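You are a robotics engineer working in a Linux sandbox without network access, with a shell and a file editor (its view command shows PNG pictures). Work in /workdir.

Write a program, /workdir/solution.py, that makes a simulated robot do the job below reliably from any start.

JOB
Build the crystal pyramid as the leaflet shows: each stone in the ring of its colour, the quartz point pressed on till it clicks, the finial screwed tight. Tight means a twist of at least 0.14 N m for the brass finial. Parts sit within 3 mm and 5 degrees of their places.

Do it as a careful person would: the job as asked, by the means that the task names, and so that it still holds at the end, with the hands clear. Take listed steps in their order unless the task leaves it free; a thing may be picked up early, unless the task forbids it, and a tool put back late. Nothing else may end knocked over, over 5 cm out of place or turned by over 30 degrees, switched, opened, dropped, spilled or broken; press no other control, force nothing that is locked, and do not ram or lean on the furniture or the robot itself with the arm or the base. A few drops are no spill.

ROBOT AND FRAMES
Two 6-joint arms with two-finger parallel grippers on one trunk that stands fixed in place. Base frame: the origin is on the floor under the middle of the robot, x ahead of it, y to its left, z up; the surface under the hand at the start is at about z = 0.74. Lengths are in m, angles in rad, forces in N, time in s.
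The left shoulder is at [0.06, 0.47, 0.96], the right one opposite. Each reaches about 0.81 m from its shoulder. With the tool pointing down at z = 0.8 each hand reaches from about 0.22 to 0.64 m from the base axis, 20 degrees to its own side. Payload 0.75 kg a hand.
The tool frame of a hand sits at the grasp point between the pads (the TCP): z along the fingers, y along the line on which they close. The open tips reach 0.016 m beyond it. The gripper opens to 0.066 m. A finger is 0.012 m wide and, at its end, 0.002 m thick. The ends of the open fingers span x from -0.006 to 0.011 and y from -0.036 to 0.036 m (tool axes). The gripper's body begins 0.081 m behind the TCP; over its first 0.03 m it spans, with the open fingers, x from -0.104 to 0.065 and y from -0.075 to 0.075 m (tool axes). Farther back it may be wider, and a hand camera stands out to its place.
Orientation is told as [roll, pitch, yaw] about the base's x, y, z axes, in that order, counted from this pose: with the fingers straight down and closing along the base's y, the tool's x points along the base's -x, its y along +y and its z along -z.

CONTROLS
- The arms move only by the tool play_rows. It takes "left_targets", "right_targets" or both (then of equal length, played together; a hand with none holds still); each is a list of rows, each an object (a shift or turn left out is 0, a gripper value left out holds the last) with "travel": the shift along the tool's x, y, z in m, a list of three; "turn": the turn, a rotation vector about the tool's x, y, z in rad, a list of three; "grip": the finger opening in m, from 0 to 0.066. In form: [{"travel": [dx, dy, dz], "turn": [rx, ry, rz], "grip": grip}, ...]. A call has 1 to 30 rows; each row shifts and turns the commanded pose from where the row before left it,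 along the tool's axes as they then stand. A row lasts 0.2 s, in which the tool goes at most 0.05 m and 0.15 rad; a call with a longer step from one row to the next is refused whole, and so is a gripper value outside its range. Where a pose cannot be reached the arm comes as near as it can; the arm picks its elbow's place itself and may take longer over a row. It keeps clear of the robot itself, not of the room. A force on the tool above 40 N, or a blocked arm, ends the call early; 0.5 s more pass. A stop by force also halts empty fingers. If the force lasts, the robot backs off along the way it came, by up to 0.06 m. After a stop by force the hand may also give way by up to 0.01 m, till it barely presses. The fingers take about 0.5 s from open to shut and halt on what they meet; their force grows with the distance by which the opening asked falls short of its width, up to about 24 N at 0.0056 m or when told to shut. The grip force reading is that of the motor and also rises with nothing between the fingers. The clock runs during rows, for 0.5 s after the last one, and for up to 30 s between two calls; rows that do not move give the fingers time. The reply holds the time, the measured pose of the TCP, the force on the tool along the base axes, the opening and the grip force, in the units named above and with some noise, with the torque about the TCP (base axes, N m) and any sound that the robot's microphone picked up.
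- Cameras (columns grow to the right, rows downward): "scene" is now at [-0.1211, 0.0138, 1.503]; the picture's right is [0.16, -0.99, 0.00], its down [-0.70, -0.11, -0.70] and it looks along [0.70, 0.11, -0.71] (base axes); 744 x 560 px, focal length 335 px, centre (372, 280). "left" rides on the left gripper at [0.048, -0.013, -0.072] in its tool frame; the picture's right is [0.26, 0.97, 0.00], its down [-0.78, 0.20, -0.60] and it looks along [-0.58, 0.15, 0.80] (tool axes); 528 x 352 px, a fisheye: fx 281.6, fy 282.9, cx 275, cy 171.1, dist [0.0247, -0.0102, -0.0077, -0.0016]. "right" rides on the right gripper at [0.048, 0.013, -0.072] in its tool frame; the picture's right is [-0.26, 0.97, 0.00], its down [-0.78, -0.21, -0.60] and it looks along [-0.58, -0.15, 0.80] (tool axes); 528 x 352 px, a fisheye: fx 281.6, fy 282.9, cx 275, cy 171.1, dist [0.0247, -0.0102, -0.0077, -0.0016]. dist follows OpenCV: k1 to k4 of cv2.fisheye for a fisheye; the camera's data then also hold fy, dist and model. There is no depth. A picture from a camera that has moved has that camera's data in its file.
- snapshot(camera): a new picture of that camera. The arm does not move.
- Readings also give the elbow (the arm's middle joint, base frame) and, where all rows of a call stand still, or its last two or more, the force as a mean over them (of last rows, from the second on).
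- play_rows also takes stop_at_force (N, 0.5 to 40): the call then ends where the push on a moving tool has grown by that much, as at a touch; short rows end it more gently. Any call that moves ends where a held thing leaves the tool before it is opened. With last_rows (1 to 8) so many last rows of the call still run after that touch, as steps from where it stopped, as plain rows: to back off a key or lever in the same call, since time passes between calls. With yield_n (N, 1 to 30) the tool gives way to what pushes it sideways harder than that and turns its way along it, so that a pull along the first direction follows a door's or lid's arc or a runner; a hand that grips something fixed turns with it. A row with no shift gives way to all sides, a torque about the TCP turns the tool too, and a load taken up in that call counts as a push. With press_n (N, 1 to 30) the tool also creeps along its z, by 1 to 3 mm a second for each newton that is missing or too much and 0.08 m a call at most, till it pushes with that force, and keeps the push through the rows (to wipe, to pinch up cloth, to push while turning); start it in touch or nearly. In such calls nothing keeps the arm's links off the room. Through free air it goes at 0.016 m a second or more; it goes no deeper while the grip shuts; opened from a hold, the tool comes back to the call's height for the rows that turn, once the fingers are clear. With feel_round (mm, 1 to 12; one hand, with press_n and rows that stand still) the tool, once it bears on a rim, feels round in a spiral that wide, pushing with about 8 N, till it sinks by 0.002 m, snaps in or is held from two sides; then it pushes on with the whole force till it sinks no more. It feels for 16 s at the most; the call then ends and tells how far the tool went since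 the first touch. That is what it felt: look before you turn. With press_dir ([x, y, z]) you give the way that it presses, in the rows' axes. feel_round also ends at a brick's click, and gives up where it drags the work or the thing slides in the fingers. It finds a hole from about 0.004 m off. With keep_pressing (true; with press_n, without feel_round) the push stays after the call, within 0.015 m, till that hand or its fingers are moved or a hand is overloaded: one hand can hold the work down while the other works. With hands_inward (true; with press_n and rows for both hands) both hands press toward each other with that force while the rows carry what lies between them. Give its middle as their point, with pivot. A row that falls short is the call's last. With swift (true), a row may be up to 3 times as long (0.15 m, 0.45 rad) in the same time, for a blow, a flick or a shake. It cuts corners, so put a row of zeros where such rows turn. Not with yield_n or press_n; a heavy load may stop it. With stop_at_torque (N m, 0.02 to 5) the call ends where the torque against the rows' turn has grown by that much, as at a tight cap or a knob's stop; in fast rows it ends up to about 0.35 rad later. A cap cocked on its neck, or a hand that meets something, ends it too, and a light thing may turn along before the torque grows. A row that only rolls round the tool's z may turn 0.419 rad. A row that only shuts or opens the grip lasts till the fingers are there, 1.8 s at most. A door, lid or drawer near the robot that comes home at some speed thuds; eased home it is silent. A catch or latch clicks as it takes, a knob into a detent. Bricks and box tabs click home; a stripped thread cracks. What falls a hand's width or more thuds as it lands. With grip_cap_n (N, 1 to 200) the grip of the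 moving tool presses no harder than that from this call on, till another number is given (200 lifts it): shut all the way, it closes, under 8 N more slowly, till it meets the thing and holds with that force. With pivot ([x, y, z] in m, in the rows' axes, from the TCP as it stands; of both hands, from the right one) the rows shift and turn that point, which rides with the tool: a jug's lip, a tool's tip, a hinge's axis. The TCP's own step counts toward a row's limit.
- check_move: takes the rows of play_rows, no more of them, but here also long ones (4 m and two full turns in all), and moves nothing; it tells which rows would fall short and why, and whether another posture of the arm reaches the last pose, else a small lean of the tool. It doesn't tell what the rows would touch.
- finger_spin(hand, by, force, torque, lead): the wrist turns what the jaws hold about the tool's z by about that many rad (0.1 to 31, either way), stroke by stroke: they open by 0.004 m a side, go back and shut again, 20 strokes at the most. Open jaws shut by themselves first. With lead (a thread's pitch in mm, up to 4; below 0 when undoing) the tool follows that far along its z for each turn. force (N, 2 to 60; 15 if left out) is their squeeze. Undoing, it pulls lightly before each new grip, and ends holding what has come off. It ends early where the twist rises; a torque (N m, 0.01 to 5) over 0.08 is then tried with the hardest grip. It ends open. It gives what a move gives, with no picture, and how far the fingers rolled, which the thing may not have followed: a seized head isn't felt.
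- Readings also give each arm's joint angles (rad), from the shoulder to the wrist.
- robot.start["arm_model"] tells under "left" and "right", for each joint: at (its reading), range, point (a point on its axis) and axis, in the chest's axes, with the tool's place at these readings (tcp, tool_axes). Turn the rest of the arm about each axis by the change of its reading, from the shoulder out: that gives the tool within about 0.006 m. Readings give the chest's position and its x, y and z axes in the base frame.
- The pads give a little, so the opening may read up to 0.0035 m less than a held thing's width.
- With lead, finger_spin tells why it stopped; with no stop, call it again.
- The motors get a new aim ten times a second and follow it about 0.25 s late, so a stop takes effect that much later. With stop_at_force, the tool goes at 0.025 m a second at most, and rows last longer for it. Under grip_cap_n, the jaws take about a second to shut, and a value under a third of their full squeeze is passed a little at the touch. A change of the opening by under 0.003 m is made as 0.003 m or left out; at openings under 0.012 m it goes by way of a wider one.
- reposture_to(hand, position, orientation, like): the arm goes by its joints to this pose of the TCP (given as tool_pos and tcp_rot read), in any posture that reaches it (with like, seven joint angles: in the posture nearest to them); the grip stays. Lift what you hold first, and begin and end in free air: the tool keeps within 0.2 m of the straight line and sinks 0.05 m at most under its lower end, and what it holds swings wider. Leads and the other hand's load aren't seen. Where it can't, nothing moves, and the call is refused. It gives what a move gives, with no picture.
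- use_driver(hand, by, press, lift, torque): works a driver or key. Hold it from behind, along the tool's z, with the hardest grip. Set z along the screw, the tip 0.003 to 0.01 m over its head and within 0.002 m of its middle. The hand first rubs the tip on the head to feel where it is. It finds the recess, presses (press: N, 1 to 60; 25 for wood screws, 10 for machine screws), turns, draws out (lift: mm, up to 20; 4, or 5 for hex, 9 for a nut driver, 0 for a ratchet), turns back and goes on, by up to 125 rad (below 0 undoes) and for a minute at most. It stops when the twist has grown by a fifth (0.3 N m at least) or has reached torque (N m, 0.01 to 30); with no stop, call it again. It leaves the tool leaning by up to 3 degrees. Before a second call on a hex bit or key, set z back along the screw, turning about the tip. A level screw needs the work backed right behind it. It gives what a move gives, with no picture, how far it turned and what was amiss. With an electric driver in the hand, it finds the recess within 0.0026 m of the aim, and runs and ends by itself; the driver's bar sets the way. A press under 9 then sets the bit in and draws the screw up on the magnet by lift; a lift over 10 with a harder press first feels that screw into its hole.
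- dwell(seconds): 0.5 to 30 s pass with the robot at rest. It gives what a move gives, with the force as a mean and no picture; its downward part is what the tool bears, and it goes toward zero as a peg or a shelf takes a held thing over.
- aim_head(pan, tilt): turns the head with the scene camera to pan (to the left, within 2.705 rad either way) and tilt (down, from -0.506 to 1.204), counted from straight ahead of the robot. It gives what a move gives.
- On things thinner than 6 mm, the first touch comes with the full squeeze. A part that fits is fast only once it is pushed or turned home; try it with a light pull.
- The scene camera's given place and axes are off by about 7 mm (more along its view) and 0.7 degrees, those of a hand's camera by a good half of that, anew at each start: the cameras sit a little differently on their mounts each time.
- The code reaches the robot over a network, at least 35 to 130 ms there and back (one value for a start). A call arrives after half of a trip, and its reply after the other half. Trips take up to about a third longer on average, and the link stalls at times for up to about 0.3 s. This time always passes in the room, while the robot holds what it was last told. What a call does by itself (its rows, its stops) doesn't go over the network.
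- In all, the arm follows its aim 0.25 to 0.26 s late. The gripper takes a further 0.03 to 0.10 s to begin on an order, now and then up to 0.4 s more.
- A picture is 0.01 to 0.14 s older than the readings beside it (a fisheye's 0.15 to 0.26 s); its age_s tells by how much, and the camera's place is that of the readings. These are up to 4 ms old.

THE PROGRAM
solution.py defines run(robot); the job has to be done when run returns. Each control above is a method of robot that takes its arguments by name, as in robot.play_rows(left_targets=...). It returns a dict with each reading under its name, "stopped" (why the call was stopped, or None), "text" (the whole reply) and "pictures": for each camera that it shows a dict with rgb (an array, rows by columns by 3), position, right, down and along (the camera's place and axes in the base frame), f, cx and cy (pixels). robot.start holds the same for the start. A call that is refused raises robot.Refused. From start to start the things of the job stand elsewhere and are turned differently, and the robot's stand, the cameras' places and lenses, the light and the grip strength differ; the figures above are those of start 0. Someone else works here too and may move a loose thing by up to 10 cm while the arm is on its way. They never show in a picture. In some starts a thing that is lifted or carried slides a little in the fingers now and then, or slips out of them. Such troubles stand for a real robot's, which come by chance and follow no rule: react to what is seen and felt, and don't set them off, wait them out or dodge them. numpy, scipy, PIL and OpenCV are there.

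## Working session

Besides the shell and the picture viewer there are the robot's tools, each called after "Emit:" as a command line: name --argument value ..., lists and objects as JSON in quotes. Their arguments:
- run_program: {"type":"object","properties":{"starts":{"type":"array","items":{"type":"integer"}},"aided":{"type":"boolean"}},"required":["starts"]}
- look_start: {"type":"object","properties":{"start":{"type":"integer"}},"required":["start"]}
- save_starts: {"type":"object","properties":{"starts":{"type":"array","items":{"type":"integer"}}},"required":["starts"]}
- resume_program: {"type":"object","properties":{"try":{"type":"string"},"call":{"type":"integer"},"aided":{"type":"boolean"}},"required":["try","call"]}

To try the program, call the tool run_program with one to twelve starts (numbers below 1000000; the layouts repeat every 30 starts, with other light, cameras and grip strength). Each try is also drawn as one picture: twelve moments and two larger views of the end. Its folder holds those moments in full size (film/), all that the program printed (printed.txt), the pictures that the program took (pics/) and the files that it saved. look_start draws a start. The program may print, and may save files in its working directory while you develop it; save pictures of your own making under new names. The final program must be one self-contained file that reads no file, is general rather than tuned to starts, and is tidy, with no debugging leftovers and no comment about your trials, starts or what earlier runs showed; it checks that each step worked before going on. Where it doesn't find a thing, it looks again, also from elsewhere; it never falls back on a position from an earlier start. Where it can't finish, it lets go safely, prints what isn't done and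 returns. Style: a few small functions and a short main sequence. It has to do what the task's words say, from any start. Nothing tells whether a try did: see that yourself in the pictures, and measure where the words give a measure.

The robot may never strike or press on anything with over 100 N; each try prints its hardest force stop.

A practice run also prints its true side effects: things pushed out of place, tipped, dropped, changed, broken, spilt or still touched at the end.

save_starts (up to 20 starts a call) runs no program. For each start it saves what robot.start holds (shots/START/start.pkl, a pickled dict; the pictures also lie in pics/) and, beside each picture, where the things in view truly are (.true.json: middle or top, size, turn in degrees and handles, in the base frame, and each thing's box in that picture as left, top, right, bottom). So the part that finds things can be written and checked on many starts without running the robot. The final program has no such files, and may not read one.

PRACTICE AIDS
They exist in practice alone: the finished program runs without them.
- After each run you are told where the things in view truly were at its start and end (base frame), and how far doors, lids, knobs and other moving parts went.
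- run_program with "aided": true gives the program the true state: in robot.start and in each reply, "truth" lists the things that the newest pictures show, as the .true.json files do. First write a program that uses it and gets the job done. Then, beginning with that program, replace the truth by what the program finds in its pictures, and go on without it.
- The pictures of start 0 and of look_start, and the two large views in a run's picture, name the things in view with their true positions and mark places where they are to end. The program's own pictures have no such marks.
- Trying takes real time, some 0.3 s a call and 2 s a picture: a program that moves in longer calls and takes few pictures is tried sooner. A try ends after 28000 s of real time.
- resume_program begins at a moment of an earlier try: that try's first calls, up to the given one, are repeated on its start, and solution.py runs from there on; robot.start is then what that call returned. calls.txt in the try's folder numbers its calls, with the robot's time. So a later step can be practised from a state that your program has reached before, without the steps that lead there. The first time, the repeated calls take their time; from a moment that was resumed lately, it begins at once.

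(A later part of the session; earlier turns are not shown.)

```bash
cd /workdir && cat src/a_*.py src/b_*.py src/c_*.py
```

```text
"""Builds the crystal pyramid.

Lengths are in metres unless a table says millimetres; poses are 4x4 matrices in the base frame.
"""
import collections
import contextlib
import copy
import itertools

import cv2
import numpy as np
from numpy.linalg import inv, norm
from scipy.linalg import block_diag
from scipy.optimize import least_squares
from scipy.spatial import KDTree
from scipy.spatial.transform import Rotation

TABLE = 0.74
MM = 0.001
DOWN = np.diag([-1.0, 1, -1, 1])


class Trouble(Exception):
    """A step did not work."""


# ---------------------------------------------------------------------------------------------- poses

def frame(place=(0, 0, 0), turn=(0, 0, 0)):
    pose = np.eye(4)
    pose[:3, :3] = cv2.Rodrigues(np.array(turn, float))[0]
    pose[:3, 3] = place
    return pose


def yawed(angle, place=(0, 0, 0)):
    return frame(place, (0, 0, angle))


def pitched(angle, place=(0, 0, 0)):
    return frame(place, (0, angle, 0))


def pointing(azimuth, tilt, place=(0, 0, 0)):
    """A tool pose whose camera faces the azimuth, with the fingers tilted from straight down towards it."""
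    return yawed(azimuth, place) @ pitched(-tilt) @ DOWN


def raised(pose, height):
    return frame((0, 0, height)) @ pose


def screw(pose):
    """The shift and the rotation vector of a pose, as six numbers."""
    return np.r_[pose[:3, 3], Rotation.from_matrix(pose[:3, :3]).as_rotvec()]


def between(start, end, step):
    """Poses along the straight way from start to end, a step or less apart."""
    change = screw(inv(start) @ end)
    count = int(max(norm(change[:3]), 0.15 * norm(change[3:])) / step) + 1
    return [start @ frame(change[:3] * k / count, change[3:] * k / count) for k in range(1, count + 1)]


def carry(pose, points):
    return points @ pose[:3, :3].T + pose[:3, 3]


def unit(vectors):
    return vectors / np.maximum(norm(vectors, axis=-1, keepdims=True), 1e-12)


def heading(vector):
    return np.arctan2(vector[1], vector[0])


def turns(count, span=2 * np.pi):
    return [yawed(span * k / count) for k in range(count)]


def ring(radius, count):
    angles = (np.arange(count) + 0.5) * 2 * np.pi / count
    return radius * np.c_[np.cos(angles), np.sin(angles), np.zeros(count)]


def fourfold(x, y, z=0.0):
    return [carry(turn, np.array([x, y, z])) for turn in turns(4)]


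# ---------------------------------------------------------------------------------------------- shapes

class Shape:
    """A rigid thing, given in millimetres: cone frusta, and edges and colours on its flat faces."""

    def __init__(self, solids=(), marks=(), spots=(), slab=None):
        self.colours = [solid[0] for solid in solids]
        self.solids = np.array([np.r_[a, b, ra, rb] for _, a, b, ra, rb in solids]).reshape(-1, 8) * MM
        self.marks = np.concatenate([np.zeros((0, 6)), *marks]) * MM
        self.rims = np.concatenate([np.zeros((0, 6)), *map(rim_edges, self.solids)])
        self.skin = np.concatenate([np.zeros((0, 3)), *map(skin_points, self.solids)])
        self.spots = [(colour, np.array(place) * MM) for colour, place in spots]
        self.blocks = [] if slab is None else [box_planes(*slab[:4], 0, slab[4]) * (1, 1, 1, MM)]
        if slab is not None:
            self.skin = np.r_[self.skin, block_points(*np.array(slab) * MM)]
        if not spots:
            self.spots = [(colour, place) for colour, solid in zip(self.colours, self.solids) for place in core_points(solid)]

    def hides(self, eye, rays, margin):
        return meets_solids(self.solids, eye, rays, margin) | meets_blocks(self.blocks, eye, rays)


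def lathe(colour, profile, at=(0, 0)):
    """Frusta through a list of (height, radius)."""
    return [(colour, (*at[:2], z0), (*at[:2], z1), r0, r1) for (z0, r0), (z1, r1) in zip(profile, profile[1:]) if z1 > z0]


def dome(height, radius, start=0.0):
    return [(height + radius * np.sin(a), radius * np.cos(a)) for a in np.arange(start, np.pi / 2 + 0.01, np.pi / 12)]


def circle(centre, radius, count=20):
    """Edge samples: rows of place and direction."""
    around = ring(1.0, count)
    return np.c_[centre + radius * around, np.cross((0, 0, 1), around)]


def polygon(corners, count=24):
    steps = np.linspace(0.04, 0.96, count)[:, None]
    return np.concatenate([np.c_[a + steps * (b - a), np.tile(unit(b - a), (count, 1))]
                           for a, b in zip(np.array(corners, float), np.roll(corners, -1, 0))])


def axes_of(solid):
    axis = unit(solid[3:6] - solid[:3])
    across = unit(np.cross(axis, (0, 1, 0) if abs(axis[2]) > 0.9 else (0, 0, 1)))
    return np.array([across, np.cross(axis, across), axis])


def rim_edges(solid):
    axes = axes_of(solid)
    rims = [(end, circle(0, radius, int(radius / 0.0003) + 1)) for end, radius in ((solid[:3], solid[6]), (solid[3:6], solid[7]))]
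    return np.concatenate([np.c_[end + rim[:, :3] @ axes, rim[:, 3:] @ axes] for end, rim in rims])


def sections(solid, spacing):
    count = int(norm(solid[3:6] - solid[:3]) / spacing) + 1
    for share in (np.arange(count) + 0.5) / count:
        yield solid[:3] + share * (solid[3:6] - solid[:3]), solid[6] + share * (solid[7] - solid[6])


def skin_points(solid):
    return np.concatenate([middle + ring(radius, 5 + int(radius / 0.0015)) @ axes_of(solid) for middle, radius in sections(solid, 0.005)])


def core_points(solid):
    return np.concatenate([middle + ring(0.7 * radius, int(radius / 0.002)) @ axes_of(solid) if radius > 0.007 else middle[None]
                           for middle, radius in sections(solid, 0.012)])


def slab_points(x0, x1, y0, y1, top, spacing=0.007):
    xs, ys = np.meshgrid(*[np.linspace(a, b, int((b - a) / spacing) + 2) for a, b in ((x0, x1), (y0, y1))])
    return np.c_[xs.ravel(), ys.ravel(), np.full(xs.size, top)]


def block_points(x0, x1, y0, y1, top):
    lid = slab_points(x0, x1, y0, y1, top)
    rim = lid[np.isin(lid[:, 0], (x0, x1)) | np.isin(lid[:, 1], (y0, y1))]
    return np.concatenate([lid] + [rim * (1, 1, share) for share in (0.1, 0.4, 0.7)])


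def meets_solids(solids, eye, rays, margin=0.0):
    """Tells which of the stretches from eye to eye + ray pass through a frustum."""
    span = solids[:, 3:6] - solids[:, :3]
    length, axis, start = norm(span, axis=1), unit(span), eye - solids[:, :3]
    slope = (solids[:, 7] - solids[:, 6]) / length
    height, rise = (start * axis).sum(1), rays @ axis.T + 1e-12
    radius = solids[:, 6] + slope * height + margin
    a = (rays * rays).sum(1)[:, None] - rise ** 2 * (1 + slope ** 2)
    b = rays @ start.T - rise * (height + slope * radius)
    c = (start * start).sum(1) - height ** 2 - radius ** 2
    ends = (-margin - height) / rise, (length + margin - height) / rise
    first, last = np.maximum(np.minimum(*ends), 0), np.minimum(np.maximum(*ends), 1)
    nearest = np.clip(-b / (a + 1e-15), first, last)
    inside = np.min([(a * t + 2 * b) * t + c for t in (first, last, nearest)], 0) < 0
    return (inside & (first < last)).any(1)


def side_edges(solid, eye):
    """The two lines along which a frustum's outline runs, seen from the eye."""
    axes, span = axes_of(solid), solid[3:6] - solid[:3]
    x, y, z = axes @ (eye - solid[:3])
    touch = (solid[6] + (solid[7] - solid[6]) / norm(span) * z) / max(np.hypot(x, y), 1e-9)
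    if abs(touch) >= 1:
        return np.zeros((0, 6))
    angles = np.arctan2(y, x) + np.array([1, -1]) * np.arccos(touch)
    out = np.c_[np.cos(angles), np.sin(angles)] @ axes[:2]
    return np.concatenate([np.c_[middle + radius * out, unit(span + (solid[7] - solid[6]) * out)]
                           for middle, radius in sections(solid, 0.002)])


def box_planes(x0, x1, y0, y1, z0, z1):
    """A box as rows of outward normal and offset, in millimetres."""
    return np.c_[np.r_[-np.eye(3), np.eye(3)], [-x0, -y0, -z0, x1, y1, z1]]


def box_edges(box):
    """Points along the edges of a box that is given in millimetres."""
    points = np.array(list(itertools.product(*(np.linspace(*box[k:k + 2], 7) for k in (0, 2, 4)))))
    return points[((points == box[::2]) | (points == box[1::2])).sum(1) >= 2] * MM


HAND_BOXES = [(-21, 21, -76, 76, -112, -81), (-32, 36, -40, 40, -260, -94), (20, 50, -17, 17, -92, -81), (-106, -20, -30, 30, -150, -100)]
FINGER_BOXES = [(-8, 12, -22, 22, -5, 17), (-20, 28, -40, 40, -81, -25)]
CAMERA_BOX = (-8, 8, -8, 8, -18, -3)
MOUNTS = {1: frame((0.0483, -0.0128, -0.0724), (-0.544, -0.4186, 1.2642)),
          -1: frame((0.0483, 0.0128, -0.0724), (-0.4487, -0.5822, 1.759))}
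HAND_EDGES = np.concatenate([*map(box_edges, HAND_BOXES), *(carry(mount, box_edges(CAMERA_BOX))[::3] for mount in MOUNTS.values())])


def hand_blocks(opening, side=1):
    """The left (1) or right (-1) hand as convex blocks in the tool frame; the first four are the fingers."""
    blocks = []
    for finger in (1, -1):
        inner = (0, -1, -0.1, -1.3)
        wedge = [inner, (-1, 0, 0.365, 7.4), (1, 0, 0.39, 11.6), (0, 1, 0.47, 10.4), *box_planes(-25, 30, -1, 26, -81, 17)]
        knuckle = [inner, (1, 0, 0.9, 0), *box_planes(-20, 30.5, 0, 26, -81, -24)]
        for planes in (np.array(wedge, float), np.array(knuckle, float)):
            planes[:, 3] += planes[:, 1] * opening / 2 / MM
            blocks.append(planes * (1, finger, 1, 1))
    camera = box_planes(*CAMERA_BOX)[:, :3] @ MOUNTS[side][:3, :3].T
    blocks += [*(box_planes(*box) for box in HAND_BOXES), np.c_[camera, box_planes(*CAMERA_BOX)[:, 3] + camera @ MOUNTS[side][:3, 3] / MM]]
    return [planes * (1, 1, 1, MM) / norm(planes[:, :3], axis=1, keepdims=True) for planes in blocks]


def meets_blocks(blocks, eye, rays, margin=0.0):
    """Tells which of the stretches from eye to eye + ray pass through a convex block."""
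    met = np.zeros(len(rays), bool)
    for planes in blocks:
        rate = rays @ planes[:, :3].T + 1e-12
        crossing = (planes[:, 3] + margin - planes[:, :3] @ eye) / rate
        met |= np.where(rate < 0, crossing, 0).max(1).clip(0) < np.where(rate > 0, crossing, 1).min(1).clip(None, 1)
    return met


def gaps_to_blocks(blocks, points):
    return np.min([(points @ planes[:, :3].T - planes[:, 3]).max(1) for planes in blocks], 0)


HAND = Shape()
HAND.blocks, HAND.skin = hand_blocks(0.02), np.concatenate([HAND_EDGES, *map(box_edges, FINGER_BOXES)])


# ---------------------------------------------------------------------------------------------- the kit

STONES = ('blue', 'pink', 'purple', 'green')
POCKETS, INNER, CORNERS = fourfold(60, 0, 26), fourfold(40, 40, 26), fourfold(72, 72, 26)
CENTRE = np.array([0, 0, 26.0])
HOLE_DEPTH, POCKET_DEPTH = 16, 9.5
RACK_SLOTS = [(0, 0, 6)] + [(0, 40 * k + 40, 6) for k in range(4)] + [(-44, 40 * k + 20, 6) for k in range(4)]


def post(length):
    return [(0, 6), (length, 6), (length, 3.5), (length + 8, 3.5), (length + 13, 1.5)]


def square_frame(places, bar_height, bar_radius, more=()):
    """Four eyes joined by bars."""
    eyes = [solid for place in places for solid in lathe('copper', [(0, 7.6), (12, 7.6)], place)]
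    ends = [np.array([x, y, bar_height]) for x, y, _ in places]
    bars = [('copper', a + 7 * unit(b - a), b - 7 * unit(b - a), bar_radius, bar_radius) for a, b in zip(ends, np.roll(ends, 1, 0))]
    return Shape(eyes + bars + list(more), [circle(np.array([x, y, 12]), 4.9, 14) for x, y, _ in places])


def tube(colour, height, radius):
    return Shape(lathe(colour, [(0, radius), (height, radius)]), [circle(np.array([0, 0, height]), 6.6, 16)])


PLINTH = Shape(
    marks=[polygon(fourfold(92, 92, 26))] + [circle(place, 6.55, 16) for place in [CENTRE, *INNER, *CORNERS]]
    + [circle(place, radius) for place in POCKETS for radius in (11.2, 15.2)],
    spots=[('walnut', place) for x, y in ((84, 84), (84, 55), (84, -55), (84, 20), (84, -20), (32, 0)) for place in fourfold(x, y, 26)]
    + [(colour, place + 13.2 * out) for colour, place in zip(STONES, POCKETS) for out in ring(1, 6)],
    slab=(-92, 92, -92, 92, 26))
RACK = Shape(marks=[polygon([(-62, -24, 18), (22, -24, 18), (22, 190, 18), (-62, 190, 18)])], slab=(-62, 22, -24, 190, 18))
FULL_RACK = Shape([solid for slot, top in zip(RACK_SLOTS, [66] + [106] * 4 + [56] * 4)
                   for solid in lathe('brass' if top == 66 else 'copper', [(18, 6), (top, 6)], slot)],
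                  [RACK.marks / MM], slab=(-62, 22, -24, 190, 18))
SPINDLE = Shape(lathe('brass', [(0, 6), (60, 6)]))
DISC, COIL = tube('black', 10, 24.9), tube('copper', 24, 9.4)
QUARTZ = Shape(lathe('brass', [(0, 9.5), (12, 9.5)]) + lathe('white', [(12, 9), (33.4, 9), (46.3, 0.3)]))
TALL_POST, SHORT_POST = Shape(lathe('copper', post(100))), Shape(lathe('copper', post(50)))
RACKED = (SPINDLE, TALL_POST, SHORT_POST)
STONE = {colour: Shape(lathe(colour, [(0, 8.6), (6, 9.8)] + dome(21.4, 9.8))) for colour in STONES}
TIE = square_frame(CORNERS, 6, 2.7)
PYRAMID = square_frame(INNER, 8, 2, [('copper', a, b, 3, 3) for a, b in zip(fourfold(34, 34, 8), fourfold(5, 5, 58))]
                       + lathe('copper', [(53, 9), (65, 9)]) + lathe('brass', [(65, 2.9), (76, 2.9)]))
FINIAL = Shape(lathe('brass', [(0, 7.9), (3, 10.8), (7, 13.1), (11, 13.8), (15, 13.7), (19, 12.5), (23, 9.8), (27.5, 0.5)]))
FASTENED = (QUARTZ, FINIAL)
# What shuts each part in; for the others it is the pyramid frame.
LIDS = {SPINDLE: DISC, DISC: COIL, COIL: QUARTZ, SHORT_POST: TIE, PYRAMID: FINIAL}

PAD = frame((0.0018, 0, 0.012))
TILTS = np.radians([-90, -45, -30, -20, -10, 0, 10, 20, 30, 40, 52, 90])
PLAIN_AIMS = [pointing(0, tilt) for tilt in TILTS]
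ACROSS_AIMS = [pointing(0, tilt) @ frame((0, 0, -0.003)) for tilt in (-np.pi / 2, np.pi / 2)]
SHORT_AIMS = PLAIN_AIMS + [raised(aim, rise) for aim in ACROSS_AIMS for rise in (-0.02, 0.012)]
PEG_AIMS = SHORT_AIMS + [raised(aim, 0.017) for aim in PLAIN_AIMS[2:-1]]
LONG_AIMS = PEG_AIMS + [raised(aim, rise) for aim in ACROSS_AIMS for rise in (0.035, 0.056)]
RIM_AIMS = [pointing(azimuth, tilt) for azimuth in (0, np.pi) for tilt in TILTS[1:-1]]
# The tie frame only stays level when it is gripped across a corner, with one finger wedged between two bars.
CORNER_AIMS = [frame(turn=(-lean, lean, 0)) @ pointing(azimuth, tilt)
               for azimuth in (-np.pi / 4, 3 * np.pi / 4) for lean in (0.07, 0.13) for tilt in (0, -0.2, 0.2)]


class Part:
    """A thing of the job: how it can be gripped, where on the plinth it belongs, and where it is.

    In millimetres: pinch is the point between the pads, width what they grip, seat the place on the plinth,
    and depth the way from where the part meets its mate to its seat. It looks the same after 1 / order of a turn.
    It is seated once it rests on its mate, and fitted once it also stands straight and is fast.
    """

    def __init__(self, name, shape, pinch=(0, 0, 0), width=0, seat=(0, 0, 0), depth=0, order=24, aims=PLAIN_AIMS):
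        self.name, self.shape, self.order = name, shape, order
        self.pinch, self.width, self.seat, self.depth = np.array(pinch) * MM, width * MM, frame(np.array(seat) * MM), depth * MM
        self.grips = [frame(self.pinch) @ aim @ inv(PAD) for aim in aims]
        self.stances = turns(1) if order > 4 else turns(48) if shape.blocks else turns(24, np.pi / 2)
        self.height = shape.skin[:, 2].max()
        self.pose, self.last_rest, self.shunned = None, None, []
        self.seated, self.fitted, self.fast = False, False, shape not in FASTENED

    @property
    def skin(self):
        return carry(self.pose, self.shape.skin)

    def lying(self, azimuths):
        """The stances of a round part on its side, with its foot towards each azimuth."""
        on_side = pitched(-np.pi / 2, (self.height / 2, 0, self.shape.solids[:, 6:].max()))
        return [yawed(azimuth) @ on_side for azimuth in azimuths if self.order > 4 and self.shape is not DISC]


def kit():
    """The parts in the leaflet's order."""
    foot, sunk = 26 - HOLE_DEPTH, np.array([0, 0, HOLE_DEPTH])
    return [Part('spindle', SPINDLE, (0, 0, 30), 12, CENTRE - sunk, HOLE_DEPTH, aims=PEG_AIMS),
            Part('disc', DISC, (0, 0, 7), 50, CENTRE, foot + 34),
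            Part('coil', COIL, (0, 0, 13), 18.8, (0, 0, 36), foot + 24),
            Part('quartz point', QUARTZ, (0, 0, 18), 19, (0, 0, 60), foot),
            *(Part('tall post', TALL_POST, (0, 0, 36), 12, hole - sunk, HOLE_DEPTH, aims=LONG_AIMS) for hole in INNER),
            *(Part(colour + ' stone', STONE[colour], (0, 0, 20), 19.6, pocket - (0, 0, POCKET_DEPTH), POCKET_DEPTH)
              for colour, pocket in zip(STONES, POCKETS)),
            *(Part('short post', SHORT_POST, (0, 0, 32), 12, hole - sunk, HOLE_DEPTH, aims=SHORT_AIMS) for hole in CORNERS),
            Part('tie frame', TIE, (71, 71, 5.5), 18.8, (0, 0, foot + 50), 13, order=4, aims=CORNER_AIMS),
            Part('pyramid frame', PYRAMID, (0, 0, 61), 18, (0, 0, foot + 100), 13, order=4),
            Part('finial', FINIAL, (-1.8, 0, 13), 27.4, (0, 0, foot + 166.2), 10)]
```

```bash
cd /workdir && cat src/d_*.py src/f_*.py
```

```text
# ---------------------------------------------------------------------------------------------- pictures

# Colour classes against the mat: mean and spread of log(red / blue), log(red * blue / green ** 2) and log(brightness).
PALETTE = [
    ('mat', 0.00, 0.00, -0.03, 0.04, 0.025, 0.14), ('mat', 0.05, 0.00, -0.45, 0.07, 0.035, 0.25),
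    ('wood', 0.34, -0.03, 0.15, 0.05, 0.03, 0.10), ('wood', 0.49, -0.03, -0.15, 0.09, 0.035, 0.18),
    ('walnut', 0.44, 0.15, -0.52, 0.10, 0.04, 0.14), ('walnut', 0.40, 0.12, -1.10, 0.15, 0.06, 0.35),
    ('black', 0.00, 0.10, -1.40, 0.16, 0.08, 0.45),
    ('white', -0.02, 0.12, 0.05, 0.06, 0.03, 0.25), ('white', -0.12, 0.15, -0.60, 0.07, 0.035, 0.22),
    ('copper', 0.50, 0.12, -0.10, 0.16, 0.05, 0.20), ('copper', 0.76, 0.16, -0.41, 0.11, 0.04, 0.20),
    ('copper', 1.00, 0.11, -0.62, 0.16, 0.06, 0.25),
    ('brass', 0.64, -0.29, 0.00, 0.18, 0.10, 0.22), ('brass', 1.12, -0.53, -0.42, 0.18, 0.08, 0.22),
    ('blue', -0.88, 0.39, -1.08, 0.18, 0.06, 0.32), ('blue', -0.59, 0.48, -0.62, 0.16, 0.07, 0.18),
    ('pink', 0.25, 0.56, -0.10, 0.07, 0.09, 0.28), ('purple', -0.22, 0.98, -0.60, 0.09, 0.14, 0.30),
    ('green', -0.13, -0.58, -0.40, 0.10, 0.12, 0.15), ('green', -0.27, -0.88, -0.92, 0.09, 0.12, 0.28),
]
# From afar, thin copper and the wound disc blend into other browns.
BLENDS = {'copper': ('copper', 'walnut'), 'black': ('black', 'copper', 'walnut')}
CLASSES = list(dict.fromkeys(row[0] for row in PALETTE))


def sample(image, pixels):
    flat = pixels.reshape(-1, 2).astype('f4')
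    padded = np.resize(flat, (len(flat) // 512 + 1, 512, 2))
    values = cv2.remap(image, padded, None, cv2.INTER_LINEAR, borderMode=cv2.BORDER_REPLICATE)
    return values.reshape(-1, *image.shape[2:])[:len(flat)].reshape(*pixels.shape[:-1], *image.shape[2:])


class Picture:
    """A picture with its lens and its camera's pose; a hand's picture also knows where the fingers are."""

    def __init__(self, data, pose, mount=None, opening=0.0):
        self.rgb, self.pose, self.mount = data['rgb'], pose, mount
        self.focal = np.array([data['f'], data.get('fy', data['f'])])
        self.centre = np.array([data['cx'], data['cy']])
        self.fisheye = np.r_[np.array(data['dist'])[::-1], 1] if mount is not None else None
        self.circle = 1.02 * data['f'] if mount is not None else np.inf
        self.fingers = hand_blocks(opening)[:4] if mount is not None else []
        self.light = cv2.GaussianBlur((self.rgb.astype('f4') / 128) ** 2.2, (0, 0), 0.7)
        self.likeness = None

    def project(self, points):
        local = carry(inv(self.pose), points)
        if self.fisheye is None:
            return self.centre + self.focal * local[..., :2] / np.maximum(local[..., 2:], 0.01)
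        angle = np.minimum(np.arctan2(norm(local[..., :2], axis=-1), local[..., 2]), 1.35)[..., None]
        return self.centre + self.focal * unit(local[..., :2]) * angle * np.polyval(self.fisheye, angle ** 2)

    def shows(self, points, others=(), margin=0.001):
        """Tells which points lie in the picture, clear of the fingers and of other things."""
        pixels, eye = self.project(points), self.pose[:3, 3]
        seen = (pixels > 4).all(1) & (pixels < np.array(self.rgb.shape[1::-1]) - 5).all(1) & (norm(pixels - self.centre, axis=1) < self.circle)
        if self.fingers:
            to_tool = self.mount @ inv(self.pose)
            seen[seen] = ~meets_blocks(self.fingers, self.mount[:3, 3], (points[seen] - eye) @ to_tool[:3, :3].T, margin)
        rays = points - eye - 0.002 * unit(points - eye)
        for thing in others:
            seen[seen] = ~thing.shape.hides(carry(inv(thing.pose), eye), rays[seen] @ thing.pose[:3, :3], margin)
        return seen

    def clear_pixels(self):
        """The pixels that lie inside the lens's circle and clear of the fingers, as ones."""
        height, width = self.rgb.shape[:2]
        if self.fisheye is None:
            return np.ones((height, width), 'f4')
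        spots = (np.mgrid[1.5:width:4, 1.5:height:4].T.reshape(-1, 2) - self.centre) / self.focal
        angles = np.linspace(0, 1.35, 50)
        angle = np.interp(norm(spots, axis=1), angles * np.polyval(self.fisheye, angles ** 2), angles)[:, None]
        clear = self.shows(carry(self.pose, 0.2 * np.c_[unit(spots) * np.sin(angle), np.cos(angle)]), margin=0.002)
        return cv2.resize(clear.reshape(-1, len(np.arange(1.5, width, 4))).astype('f4'), (width, height))

    def like(self, names):
        return self.likeness[..., [CLASSES.index(name) for name in names]].sum(2, dtype='f4') / 255

    def classify(self, mat):
        """Works out, for each pixel, how likely each colour class is."""
        logs = np.log((cv2.GaussianBlur(self.rgb.astype('f4'), (0, 0), 0.6) + 6) / (mat + 6)).astype('f4')
        traits = logs @ np.array([[1, 1, 0.5], [0, -2, 0.5], [-1, 1, 0]], 'f4')
        odds = np.zeros((*logs.shape[:2], len(CLASSES)), 'f4')
        for name, *numbers in PALETTE:
            mean, spread = np.array(numbers, 'f4').reshape(2, 3)
            odds[..., CLASSES.index(name)] += (1 + (((traits - mean) / spread) ** 2).sum(2) / 8) ** -5.5 / spread.prod() ** 0.5
        self.likeness = (255 * odds / (odds.sum(2, keepdims=True) + 1e-3)).astype('u1')


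def mat_colour(pictures):
    """The colour of the cutting mat, the least red of the large surfaces in front of the robot."""
    points = slab_points(0.33, 0.55, -0.3, 0.4, TABLE)
    colours = np.concatenate([sample(picture.rgb, picture.project(points[picture.shows(points)])) for picture in pictures]) + 6.0
    colours = colours[colours[:, 1] > 0.6 * np.median(colours[:, 1])]
    redness = np.log(colours[:, 0] / colours[:, 1])
    return np.median(colours[np.abs(redness - np.percentile(redness, 15)) < 0.035], 0) - 6


def outline(picture, shape, pose, others):
    """The visible edge samples of a thing: places, pixels, picture normals, and whether they bound its silhouette."""
    eye = carry(inv(pose), picture.pose[:3, 3])
    edges = np.concatenate([shape.rims, *(side_edges(solid, eye) for solid in shape.solids)])
    step = unit(np.cross(edges[:, :3] - eye, edges[:, 3:]))
    hit = [meets_solids(shape.solids, eye, 3 * (edges[:, :3] + sign * 1e-4 * step - eye)) for sign in (1, -1)]
    edges[hit[0], 3:] *= -1
    marks = shape.marks[~meets_solids(shape.solids, eye, 0.99 * (shape.marks[:, :3] - eye))]
    edges = np.r_[edges[hit[0] != hit[1]], marks]
    bounds = np.arange(len(edges)) < len(edges) - len(marks)
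    points = carry(pose, edges[:, :3])
    seen = picture.shows(points, others)
    points, pixels = points[seen], picture.project(points[seen])
    along = unit(picture.project(points + 1e-4 * unit(edges[seen, 3:]) @ pose[:3, :3].T) - pixels)
    return points, pixels, np.c_[-along[:, 1], along[:, 0]], bounds[seen]


def find_edges(picture, pixels, normals, radius, favour=1.0):
    """Looks along each normal for the best step in colour; gives its distance in pixels and its contrast."""
    steps = np.arange(-radius - 1, radius + 1.01, 0.5)
    line = sample(picture.light, pixels[:, None] + normals[:, None] * steps[:, None])
    slope = norm(line[:, 2:] - line[:, :-2], axis=2)
    contrast = slope / (norm(line[:, 1:-1], axis=2) + 0.15)
    steps, rows = steps[1:-1], np.arange(len(pixels))
    peak = np.pad((slope[:, 1:-1] >= slope[:, 2:]) & (slope[:, 1:-1] >= slope[:, :-2]), ((0, 0), (1, 1)))
    merit = peak * np.minimum(contrast, 0.3) * favour * np.exp(-0.5 * (steps / radius) ** 2)
    best = merit.argmax(1).clip(1, len(steps) - 2)
    a, b, c = (slope[rows, best + k] for k in (-1, 0, 1))
    return steps[best] + 0.25 * (a - c) / np.minimum(a - 2 * b + c, -1e-9), (peak * contrast)[rows, best]


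def colour_steps(picture, shape, pixels, normals, bounds, radius):
    """Along each normal, how much each place looks like the step from the thing's colours to others."""
    own = picture.like(set(shape.colours))
    steps = np.arange(-radius - 2.5, radius + 2.51, 0.5)
    line = sample(own, pixels[:, None] + normals[:, None] * steps[:, None])
    return np.where(bounds[:, None], 0.2 + line[:, :-8] * (1 - line[:, 8:]), 1)


def edge_equations(picture, shape, pose, others, radius):
    """For each edge sample: how it moves with the pose and with a blur of the outline, its miss, and its contrast."""
    points, pixels, normals, bounds = outline(picture, shape, pose, others)
    favour = colour_steps(picture, shape, pixels, normals, bounds, radius) if shape.colours else 1.0
    shift = np.stack([((picture.project(points + 1e-6 * axis) - pixels) * normals).sum(1) / 1e-6 for axis in pose[:3, :3].T], 1)
    return np.column_stack([shift, np.cross(carry(inv(pose), points), shift), bounds, *find_edges(picture, pixels, normals, radius, favour)])


def fit(pictures, shape, prior, spread, others=(), radii=(6, 4, 3, 2, 2), about=np.eye(4)):
    """Lays a thing's edges on those in the pictures, letting it shift and turn by some spread about a frame of its own.

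    Gives the pose, the share of its edges that were found, and the information matrix of the pictures.
    """
    back = about[:3, :3].T
    scaled = np.block([[back, back @ np.cross(about[:3, 3], np.eye(3))], [0 * back, back]]) / np.array(spread)[:, None]
    pose, stiffness = prior, block_diag(scaled.T @ scaled, 4)
    for radius in radii:
        rows = np.concatenate([edge_equations(picture, shape, pose, others, radius) for picture in pictures])
        slopes, misses, clear = rows[:, :7], rows[:, 7], rows[:, 8] > 0.06
        change, rough, strayed = np.zeros(7), 0.00015 * norm(slopes[:, :3], axis=1), np.r_[screw(inv(prior) @ pose), 0]
        noise = np.hypot(0.25 * radius, rough)
        for scale in (4, 2, 1, 1, 1):
            weights = clear / (1 + ((misses - slopes @ change) / (scale * noise)) ** 2) ** 2 / (2 * noise) ** 2
            information = slopes.T @ (slopes * weights[:, None])
            change = np.linalg.solve(information + stiffness, slopes.T @ (weights * misses) - stiffness @ strayed)
        pose = pose @ frame(change[:3], change[3:6])
    found = clear & (np.abs(misses - slopes @ change) < np.hypot(0.9, 3 * rough))
    return pose, found.sum() / (len(found) + 8), information[:6, :6]


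def colour_match(pictures, shape, pose, others=()):
    """How much the pictures show a thing's own colours where it should be."""
    total, count = 0.0, 0.5
    for picture, colour in itertools.product(pictures, sorted({colour for colour, _ in shape.spots})):
        spots, eye = np.array([place for own, place in shape.spots if own == colour]), carry(inv(pose), picture.pose[:3, 3])
        points = carry(pose, spots[~meets_solids(shape.solids[np.array(shape.colours, str) != colour], eye, spots - eye)])
        likeness = sample(picture.like(BLENDS.get(colour, (colour,))), picture.project(points[picture.shows(points, others)]))
        total, count = total + likeness.sum(), count + len(likeness)
    return total / count


# ---------------------------------------------------------------------------------------------- the arms

ELBOW_OFFSET, UPPER_ARM, FOREARM, WRIST, REACH = 0.0595, 0.3001, 0.3001, 0.1998, 0.6025
JOINT_LOW, JOINT_HIGH = np.array([-2.5, -1.7, 0.3, -2.9, 0.2, -3.0]), np.array([2.5, 1.215, 3.0, 2.9, 2.15, 3.0])
JOINT_PLAY = np.array([0.002, 0.0115, 0.005, 0.0014, 0.0025, 0.0014])
JOINT_STIFFNESS = np.array([120, 220, 180, 50, 130, 10])
DECK_FRONT, DECK_TOP = 0.18, 0.845
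OPEN = 0.066


def shoulder(side):
    return np.array([0.06, 0.47 * side, 0.96])


def forward(joints, side):
    return (yawed(-side * joints[0], shoulder(side)) @ pitched(joints[1]) @ pitched(joints[2], (ELBOW_OFFSET, 0, UPPER_ARM))
            @ yawed(-side * joints[3], (0, 0, FOREARM)) @ pitched(joints[4]) @ yawed(-side * joints[5]) @ frame((0, 0, WRIST)))


def inverse(pose, side):
    """The elbow-up joint angles for a tool pose; out of reach, the elbow comes out straight."""
    wrist = pose[:3, 3] - WRIST * pose[:3, 2] - shoulder(side)
    upper, crook = np.hypot(ELBOW_OFFSET, UPPER_ARM), np.arctan2(ELBOW_OFFSET, UPPER_ARM)
    bend = np.arccos(np.clip((wrist @ wrist - upper ** 2 - FOREARM ** 2) / (2 * upper * FOREARM), -1, 1))
    lift = np.arctan2(norm(wrist[:2]), wrist[2]) - np.arctan2(FOREARM * np.sin(bend), upper + FOREARM * np.cos(bend))
    hand = (yawed(heading(wrist)) @ pitched(lift + bend))[:3, :3].T @ pose[:3, :3]
    return np.array([-side * heading(wrist), lift - crook, bend + crook, -side * heading(hand[:, 2]),
                     np.arccos(np.clip(hand[2, 2], -1, 1)), -side * np.arctan2(hand[2, 1], -hand[2, 0])])


class Arm:
    """One arm: its readings, its calibration, what it holds and its basic moves."""
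    shape = HAND

    def __init__(self, robot, name):
        self.robot, self.name, self.side = robot, name, 1 if name == 'left' else -1
        self.offsets, self.base, self.tool = np.zeros(6), np.eye(4), np.eye(4)
        self.mount, self.lens, self.mat, self.left_bound = MOUNTS[self.side], MOUNTS[self.side], None, 0.62
        self.load, self.hold, self.first_hold, self.heard = None, None, None, ''
        self.note(robot.start)
        self.sent, self.taut, self.adrift = self.joints, np.zeros(6), True

    def note(self, reply):
        read = frame(reply[self.name + '_tool_pos'], Rotation.from_euler('xyz', reply[self.name + '_tcp_rot']).as_rotvec())
        self.joints, self.opening, self.reply = inverse(read @ DOWN, self.side), reply[self.name + '_width'], reply
        self.heard += str(reply.get('heard') or '')
        if self.load:
            self.load.pose = self.pose @ self.hold

    @property
    def pose(self):
        return self.pose_at(self.joints)

    def pose_at(self, joints):
        return self.base @ forward(joints + self.offsets, self.side) @ self.tool

    def joints_for(self, pose):
        return inverse(inv(self.base) @ pose @ inv(self.tool), self.side) - self.offsets

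    def room(self, joints):
        """The hand's gap to the robot's deck, as the controller reckons it, and to the furniture at the table's left end."""
        read = carry(forward(joints, self.side), HAND.skin)
        deck = np.maximum(read[:, 0] - DECK_FRONT, read[:, 2] - DECK_TOP).min()
        return min(deck, self.left_bound - carry(self.pose_at(joints), HAND.skin)[:, 1].max())

    def slack(self, pose):
        """How far the arm would be from its limits at a pose, in radians; below zero it is out of reach."""
        joints = self.joints_for(pose)
        slack = min((joints - JOINT_LOW).min(), (JOINT_HIGH - joints).min(), joints[2] + self.offsets[2] - JOINT_LOW[2])
        return slack if slack < 0 else min(slack, 18 * self.room(joints))

    def within_reach(self, pose):
        """The pose, drawn in towards the shoulder as far as need be."""
        wrist = carry(inv(self.base) @ pose, np.array([0, 0, -WRIST])) - shoulder(self.side)
        excess = norm(wrist[:2]) - max(REACH ** 2 - wrist[2] ** 2, 0) ** 0.5
        return frame(-max(excess, 0) * unit(wrist * (1, 1, 0))) @ pose

    def bearing(self, place):
        return heading(place[:2] - shoulder(self.side)[:2])

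    def rest_pose(self):
        place = np.array([0.28, 0.47 * self.side, 1.05])
        return pointing(self.bearing(place), 0, place)

    def rows(self, path):
        poses = [forward(joints, self.side) for joints in [self.sent, *path]]
        for before, after in zip(poses, poses[1:]):
            step = screw(inv(before) @ after)
            count = int(max(norm(step[:3]) / 0.048, norm(step[3:]) / 0.145)) + 1
            for k in range(count):
                travel = frame(turn=-step[3:] * k / count)[:3, :3] @ step[:3] / count
                yield {'travel': travel.tolist(), 'turn': (step[3:] / count).tolist()}

    def play(self, path, grip=None, **options):
        """Sends the arm through a list of joint angles, a row each. Gives the reason if it was stopped."""
        rows, stopped = list(self.rows(path)), None
        if grip is not None:
            rows[0]['grip'] = float(np.clip(grip, 0, OPEN))
        while rows and not stopped:
            self.note(self.robot.play_rows(**{self.name + '_targets': rows[:30]}, **options))
            rows, stopped = rows[30:], self.reply['stopped'] or next((key for key in self.reply if 'out of reach' in key), None)
        self.sent, self.adrift = self.joints if stopped else path[-1], self.adrift or bool(stopped)
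        if self.load and self.opening < 0.4 * self.load.width:
            lost, self.load = self.load, None
            lost.pose, lost.seated = None, False
            raise Trouble(f'the {lost.name} has slipped out of the fingers')
        return stopped

    def steer(self, path, grip=None, **options):
        """Follows a list of tool poses from where the arm is, taking up each joint's play where it turns back.

        Tells whether it met something; that is a trouble unless the options ask to stop at a force.
        """
        commands, last, command = [], self.joints, self.sent
        for goal in (self.joints_for(self.within_reach(pose)) for pose in path):
            taut = np.clip(self.taut + (goal - last) / 0.002, -1, 1)
            command = command + goal - last + (taut - self.taut) * JOINT_PLAY
            commands.append(command)
            self.taut, last = taut, goal
        stopped = self.play(commands, grip, **options)
        if stopped and not options:
            raise Trouble(stopped)
        return bool(stopped)

    def glide(self, goal, grip=None):
        self.steer(between(self.pose, goal, 0.012), grip)

    def plumb(self, goal, step=0.02, **options):
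        """Goes straight down or up to a pose, slowing towards the end; what is amiss sideways is put right at once."""
        height = self.pose[2, 3] - goal[2, 3]
        count = int(1.5 * abs(height) / step) + 1
        return self.steer([raised(goal, height * (1 - np.sin(np.pi / 2 * (k + 1) / count))) for k in range(count)], **options)

    def touch(self, goal, force=8):
        """Goes gently down towards a pose, and tells whether it met something on the way."""
        return self.plumb(goal, 0.004, stop_at_force=force)

    def feel(self):
        """Feels round for a hole under the held part."""
        self.play([self.sent], press_n=8, press_dir=(-self.pose[2, :3]).tolist(), feel_round=4)
        self.reposture(self.joints)

    def push(self, force, wobble):
        """Pushes straight down while circling a little. The soft arm has to be aimed slantwise for that, the way it gives."""
        slopes = np.array([(self.pose_at(self.joints + 1e-6 * joint) - self.pose)[:3, 3] for joint in np.eye(6)])
        gives, start = unit(1e12 * slopes.T @ (slopes[:, 2] / JOINT_STIFFNESS)), self.pose_at(self.sent)
        shifts = np.r_[np.zeros((14, 3)), ring(wobble, 14), np.zeros((2, 3))] if wobble else np.zeros((18, 3))
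        self.play([self.joints_for(frame(shift) @ start) for shift in shifts],
                  press_n=float(min(force * gives[2], 30)), press_dir=(-gives @ self.pose[:3, :3]).tolist())
        self.reposture(self.joints)

    def roll(self, wrist, **options):
        """Turns the last joint alone to an angle, counted anticlockwise from above. Gives the reason if it was stopped."""
        turn = wrist * self.side - self.sent[5]
        return self.play(np.linspace(self.sent, self.sent + (0, 0, 0, 0, 0, turn), int(abs(turn) / 0.143) + 2)[1:], **options)

    def grip(self, opening):
        self.play([self.sent], opening)

    def arc(self, start, end):
        """Joint angles on the way between two sets of them, with no sag under the straight line."""
        first, last = forward(start, self.side), forward(end, self.side)
        count = int(max(norm(last[:3, 3] - first[:3, 3]) / 0.028, np.abs(end - start).max() / 0.09)) + 2
        for share in (1 - np.cos(np.pi * np.arange(1, count + 1) / count)) / 2:
            pose = forward(start + share * (end - start), self.side)
            lifted = inverse(raised(pose, max(first[2, 3] + share * (last[2, 3] - first[2, 3]) - pose[2, 3], 0)), self.side)
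            yield lifted if lifted[2] > JOINT_LOW[2] else start + share * (end - start)

    def sweep(self, goal, grip=None):
        """Moves by the joints to a pose in free air."""
        if self.slack(goal) < -0.03:
            raise Trouble('a pose is out of reach')
        end = self.joints_for(goal)
        if self.adrift:
            self.reposture(self.joints)
        self.taut = np.clip(self.taut + (end - self.sent) / 0.01, -1, 1)
        stopped = self.play(list(self.arc(self.sent, end)), grip)
        if stopped:
            raise Trouble(stopped)

    def reposture(self, joints):
        """Goes to some joint angles as an absolute aim, after which the commanded pose is known again."""
        pose = forward(joints, self.side)
        self.note(self.robot.reposture_to(hand=self.name, position=pose[:3, 3].tolist(), like=np.insert(joints, 2, 0).tolist(),
                                          orientation=Rotation.from_matrix((pose @ DOWN)[:3, :3]).as_euler('xyz').tolist()))
        self.sent, self.adrift = joints, False

    def picture(self):
        picture = Picture(self.robot.snapshot(camera=self.name)['pictures'][self.name], self.pose @ self.lens, self.mount, self.opening)
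        picture.joints = self.joints
        if self.mat is not None:
            picture.classify(self.mat)
        return picture
```

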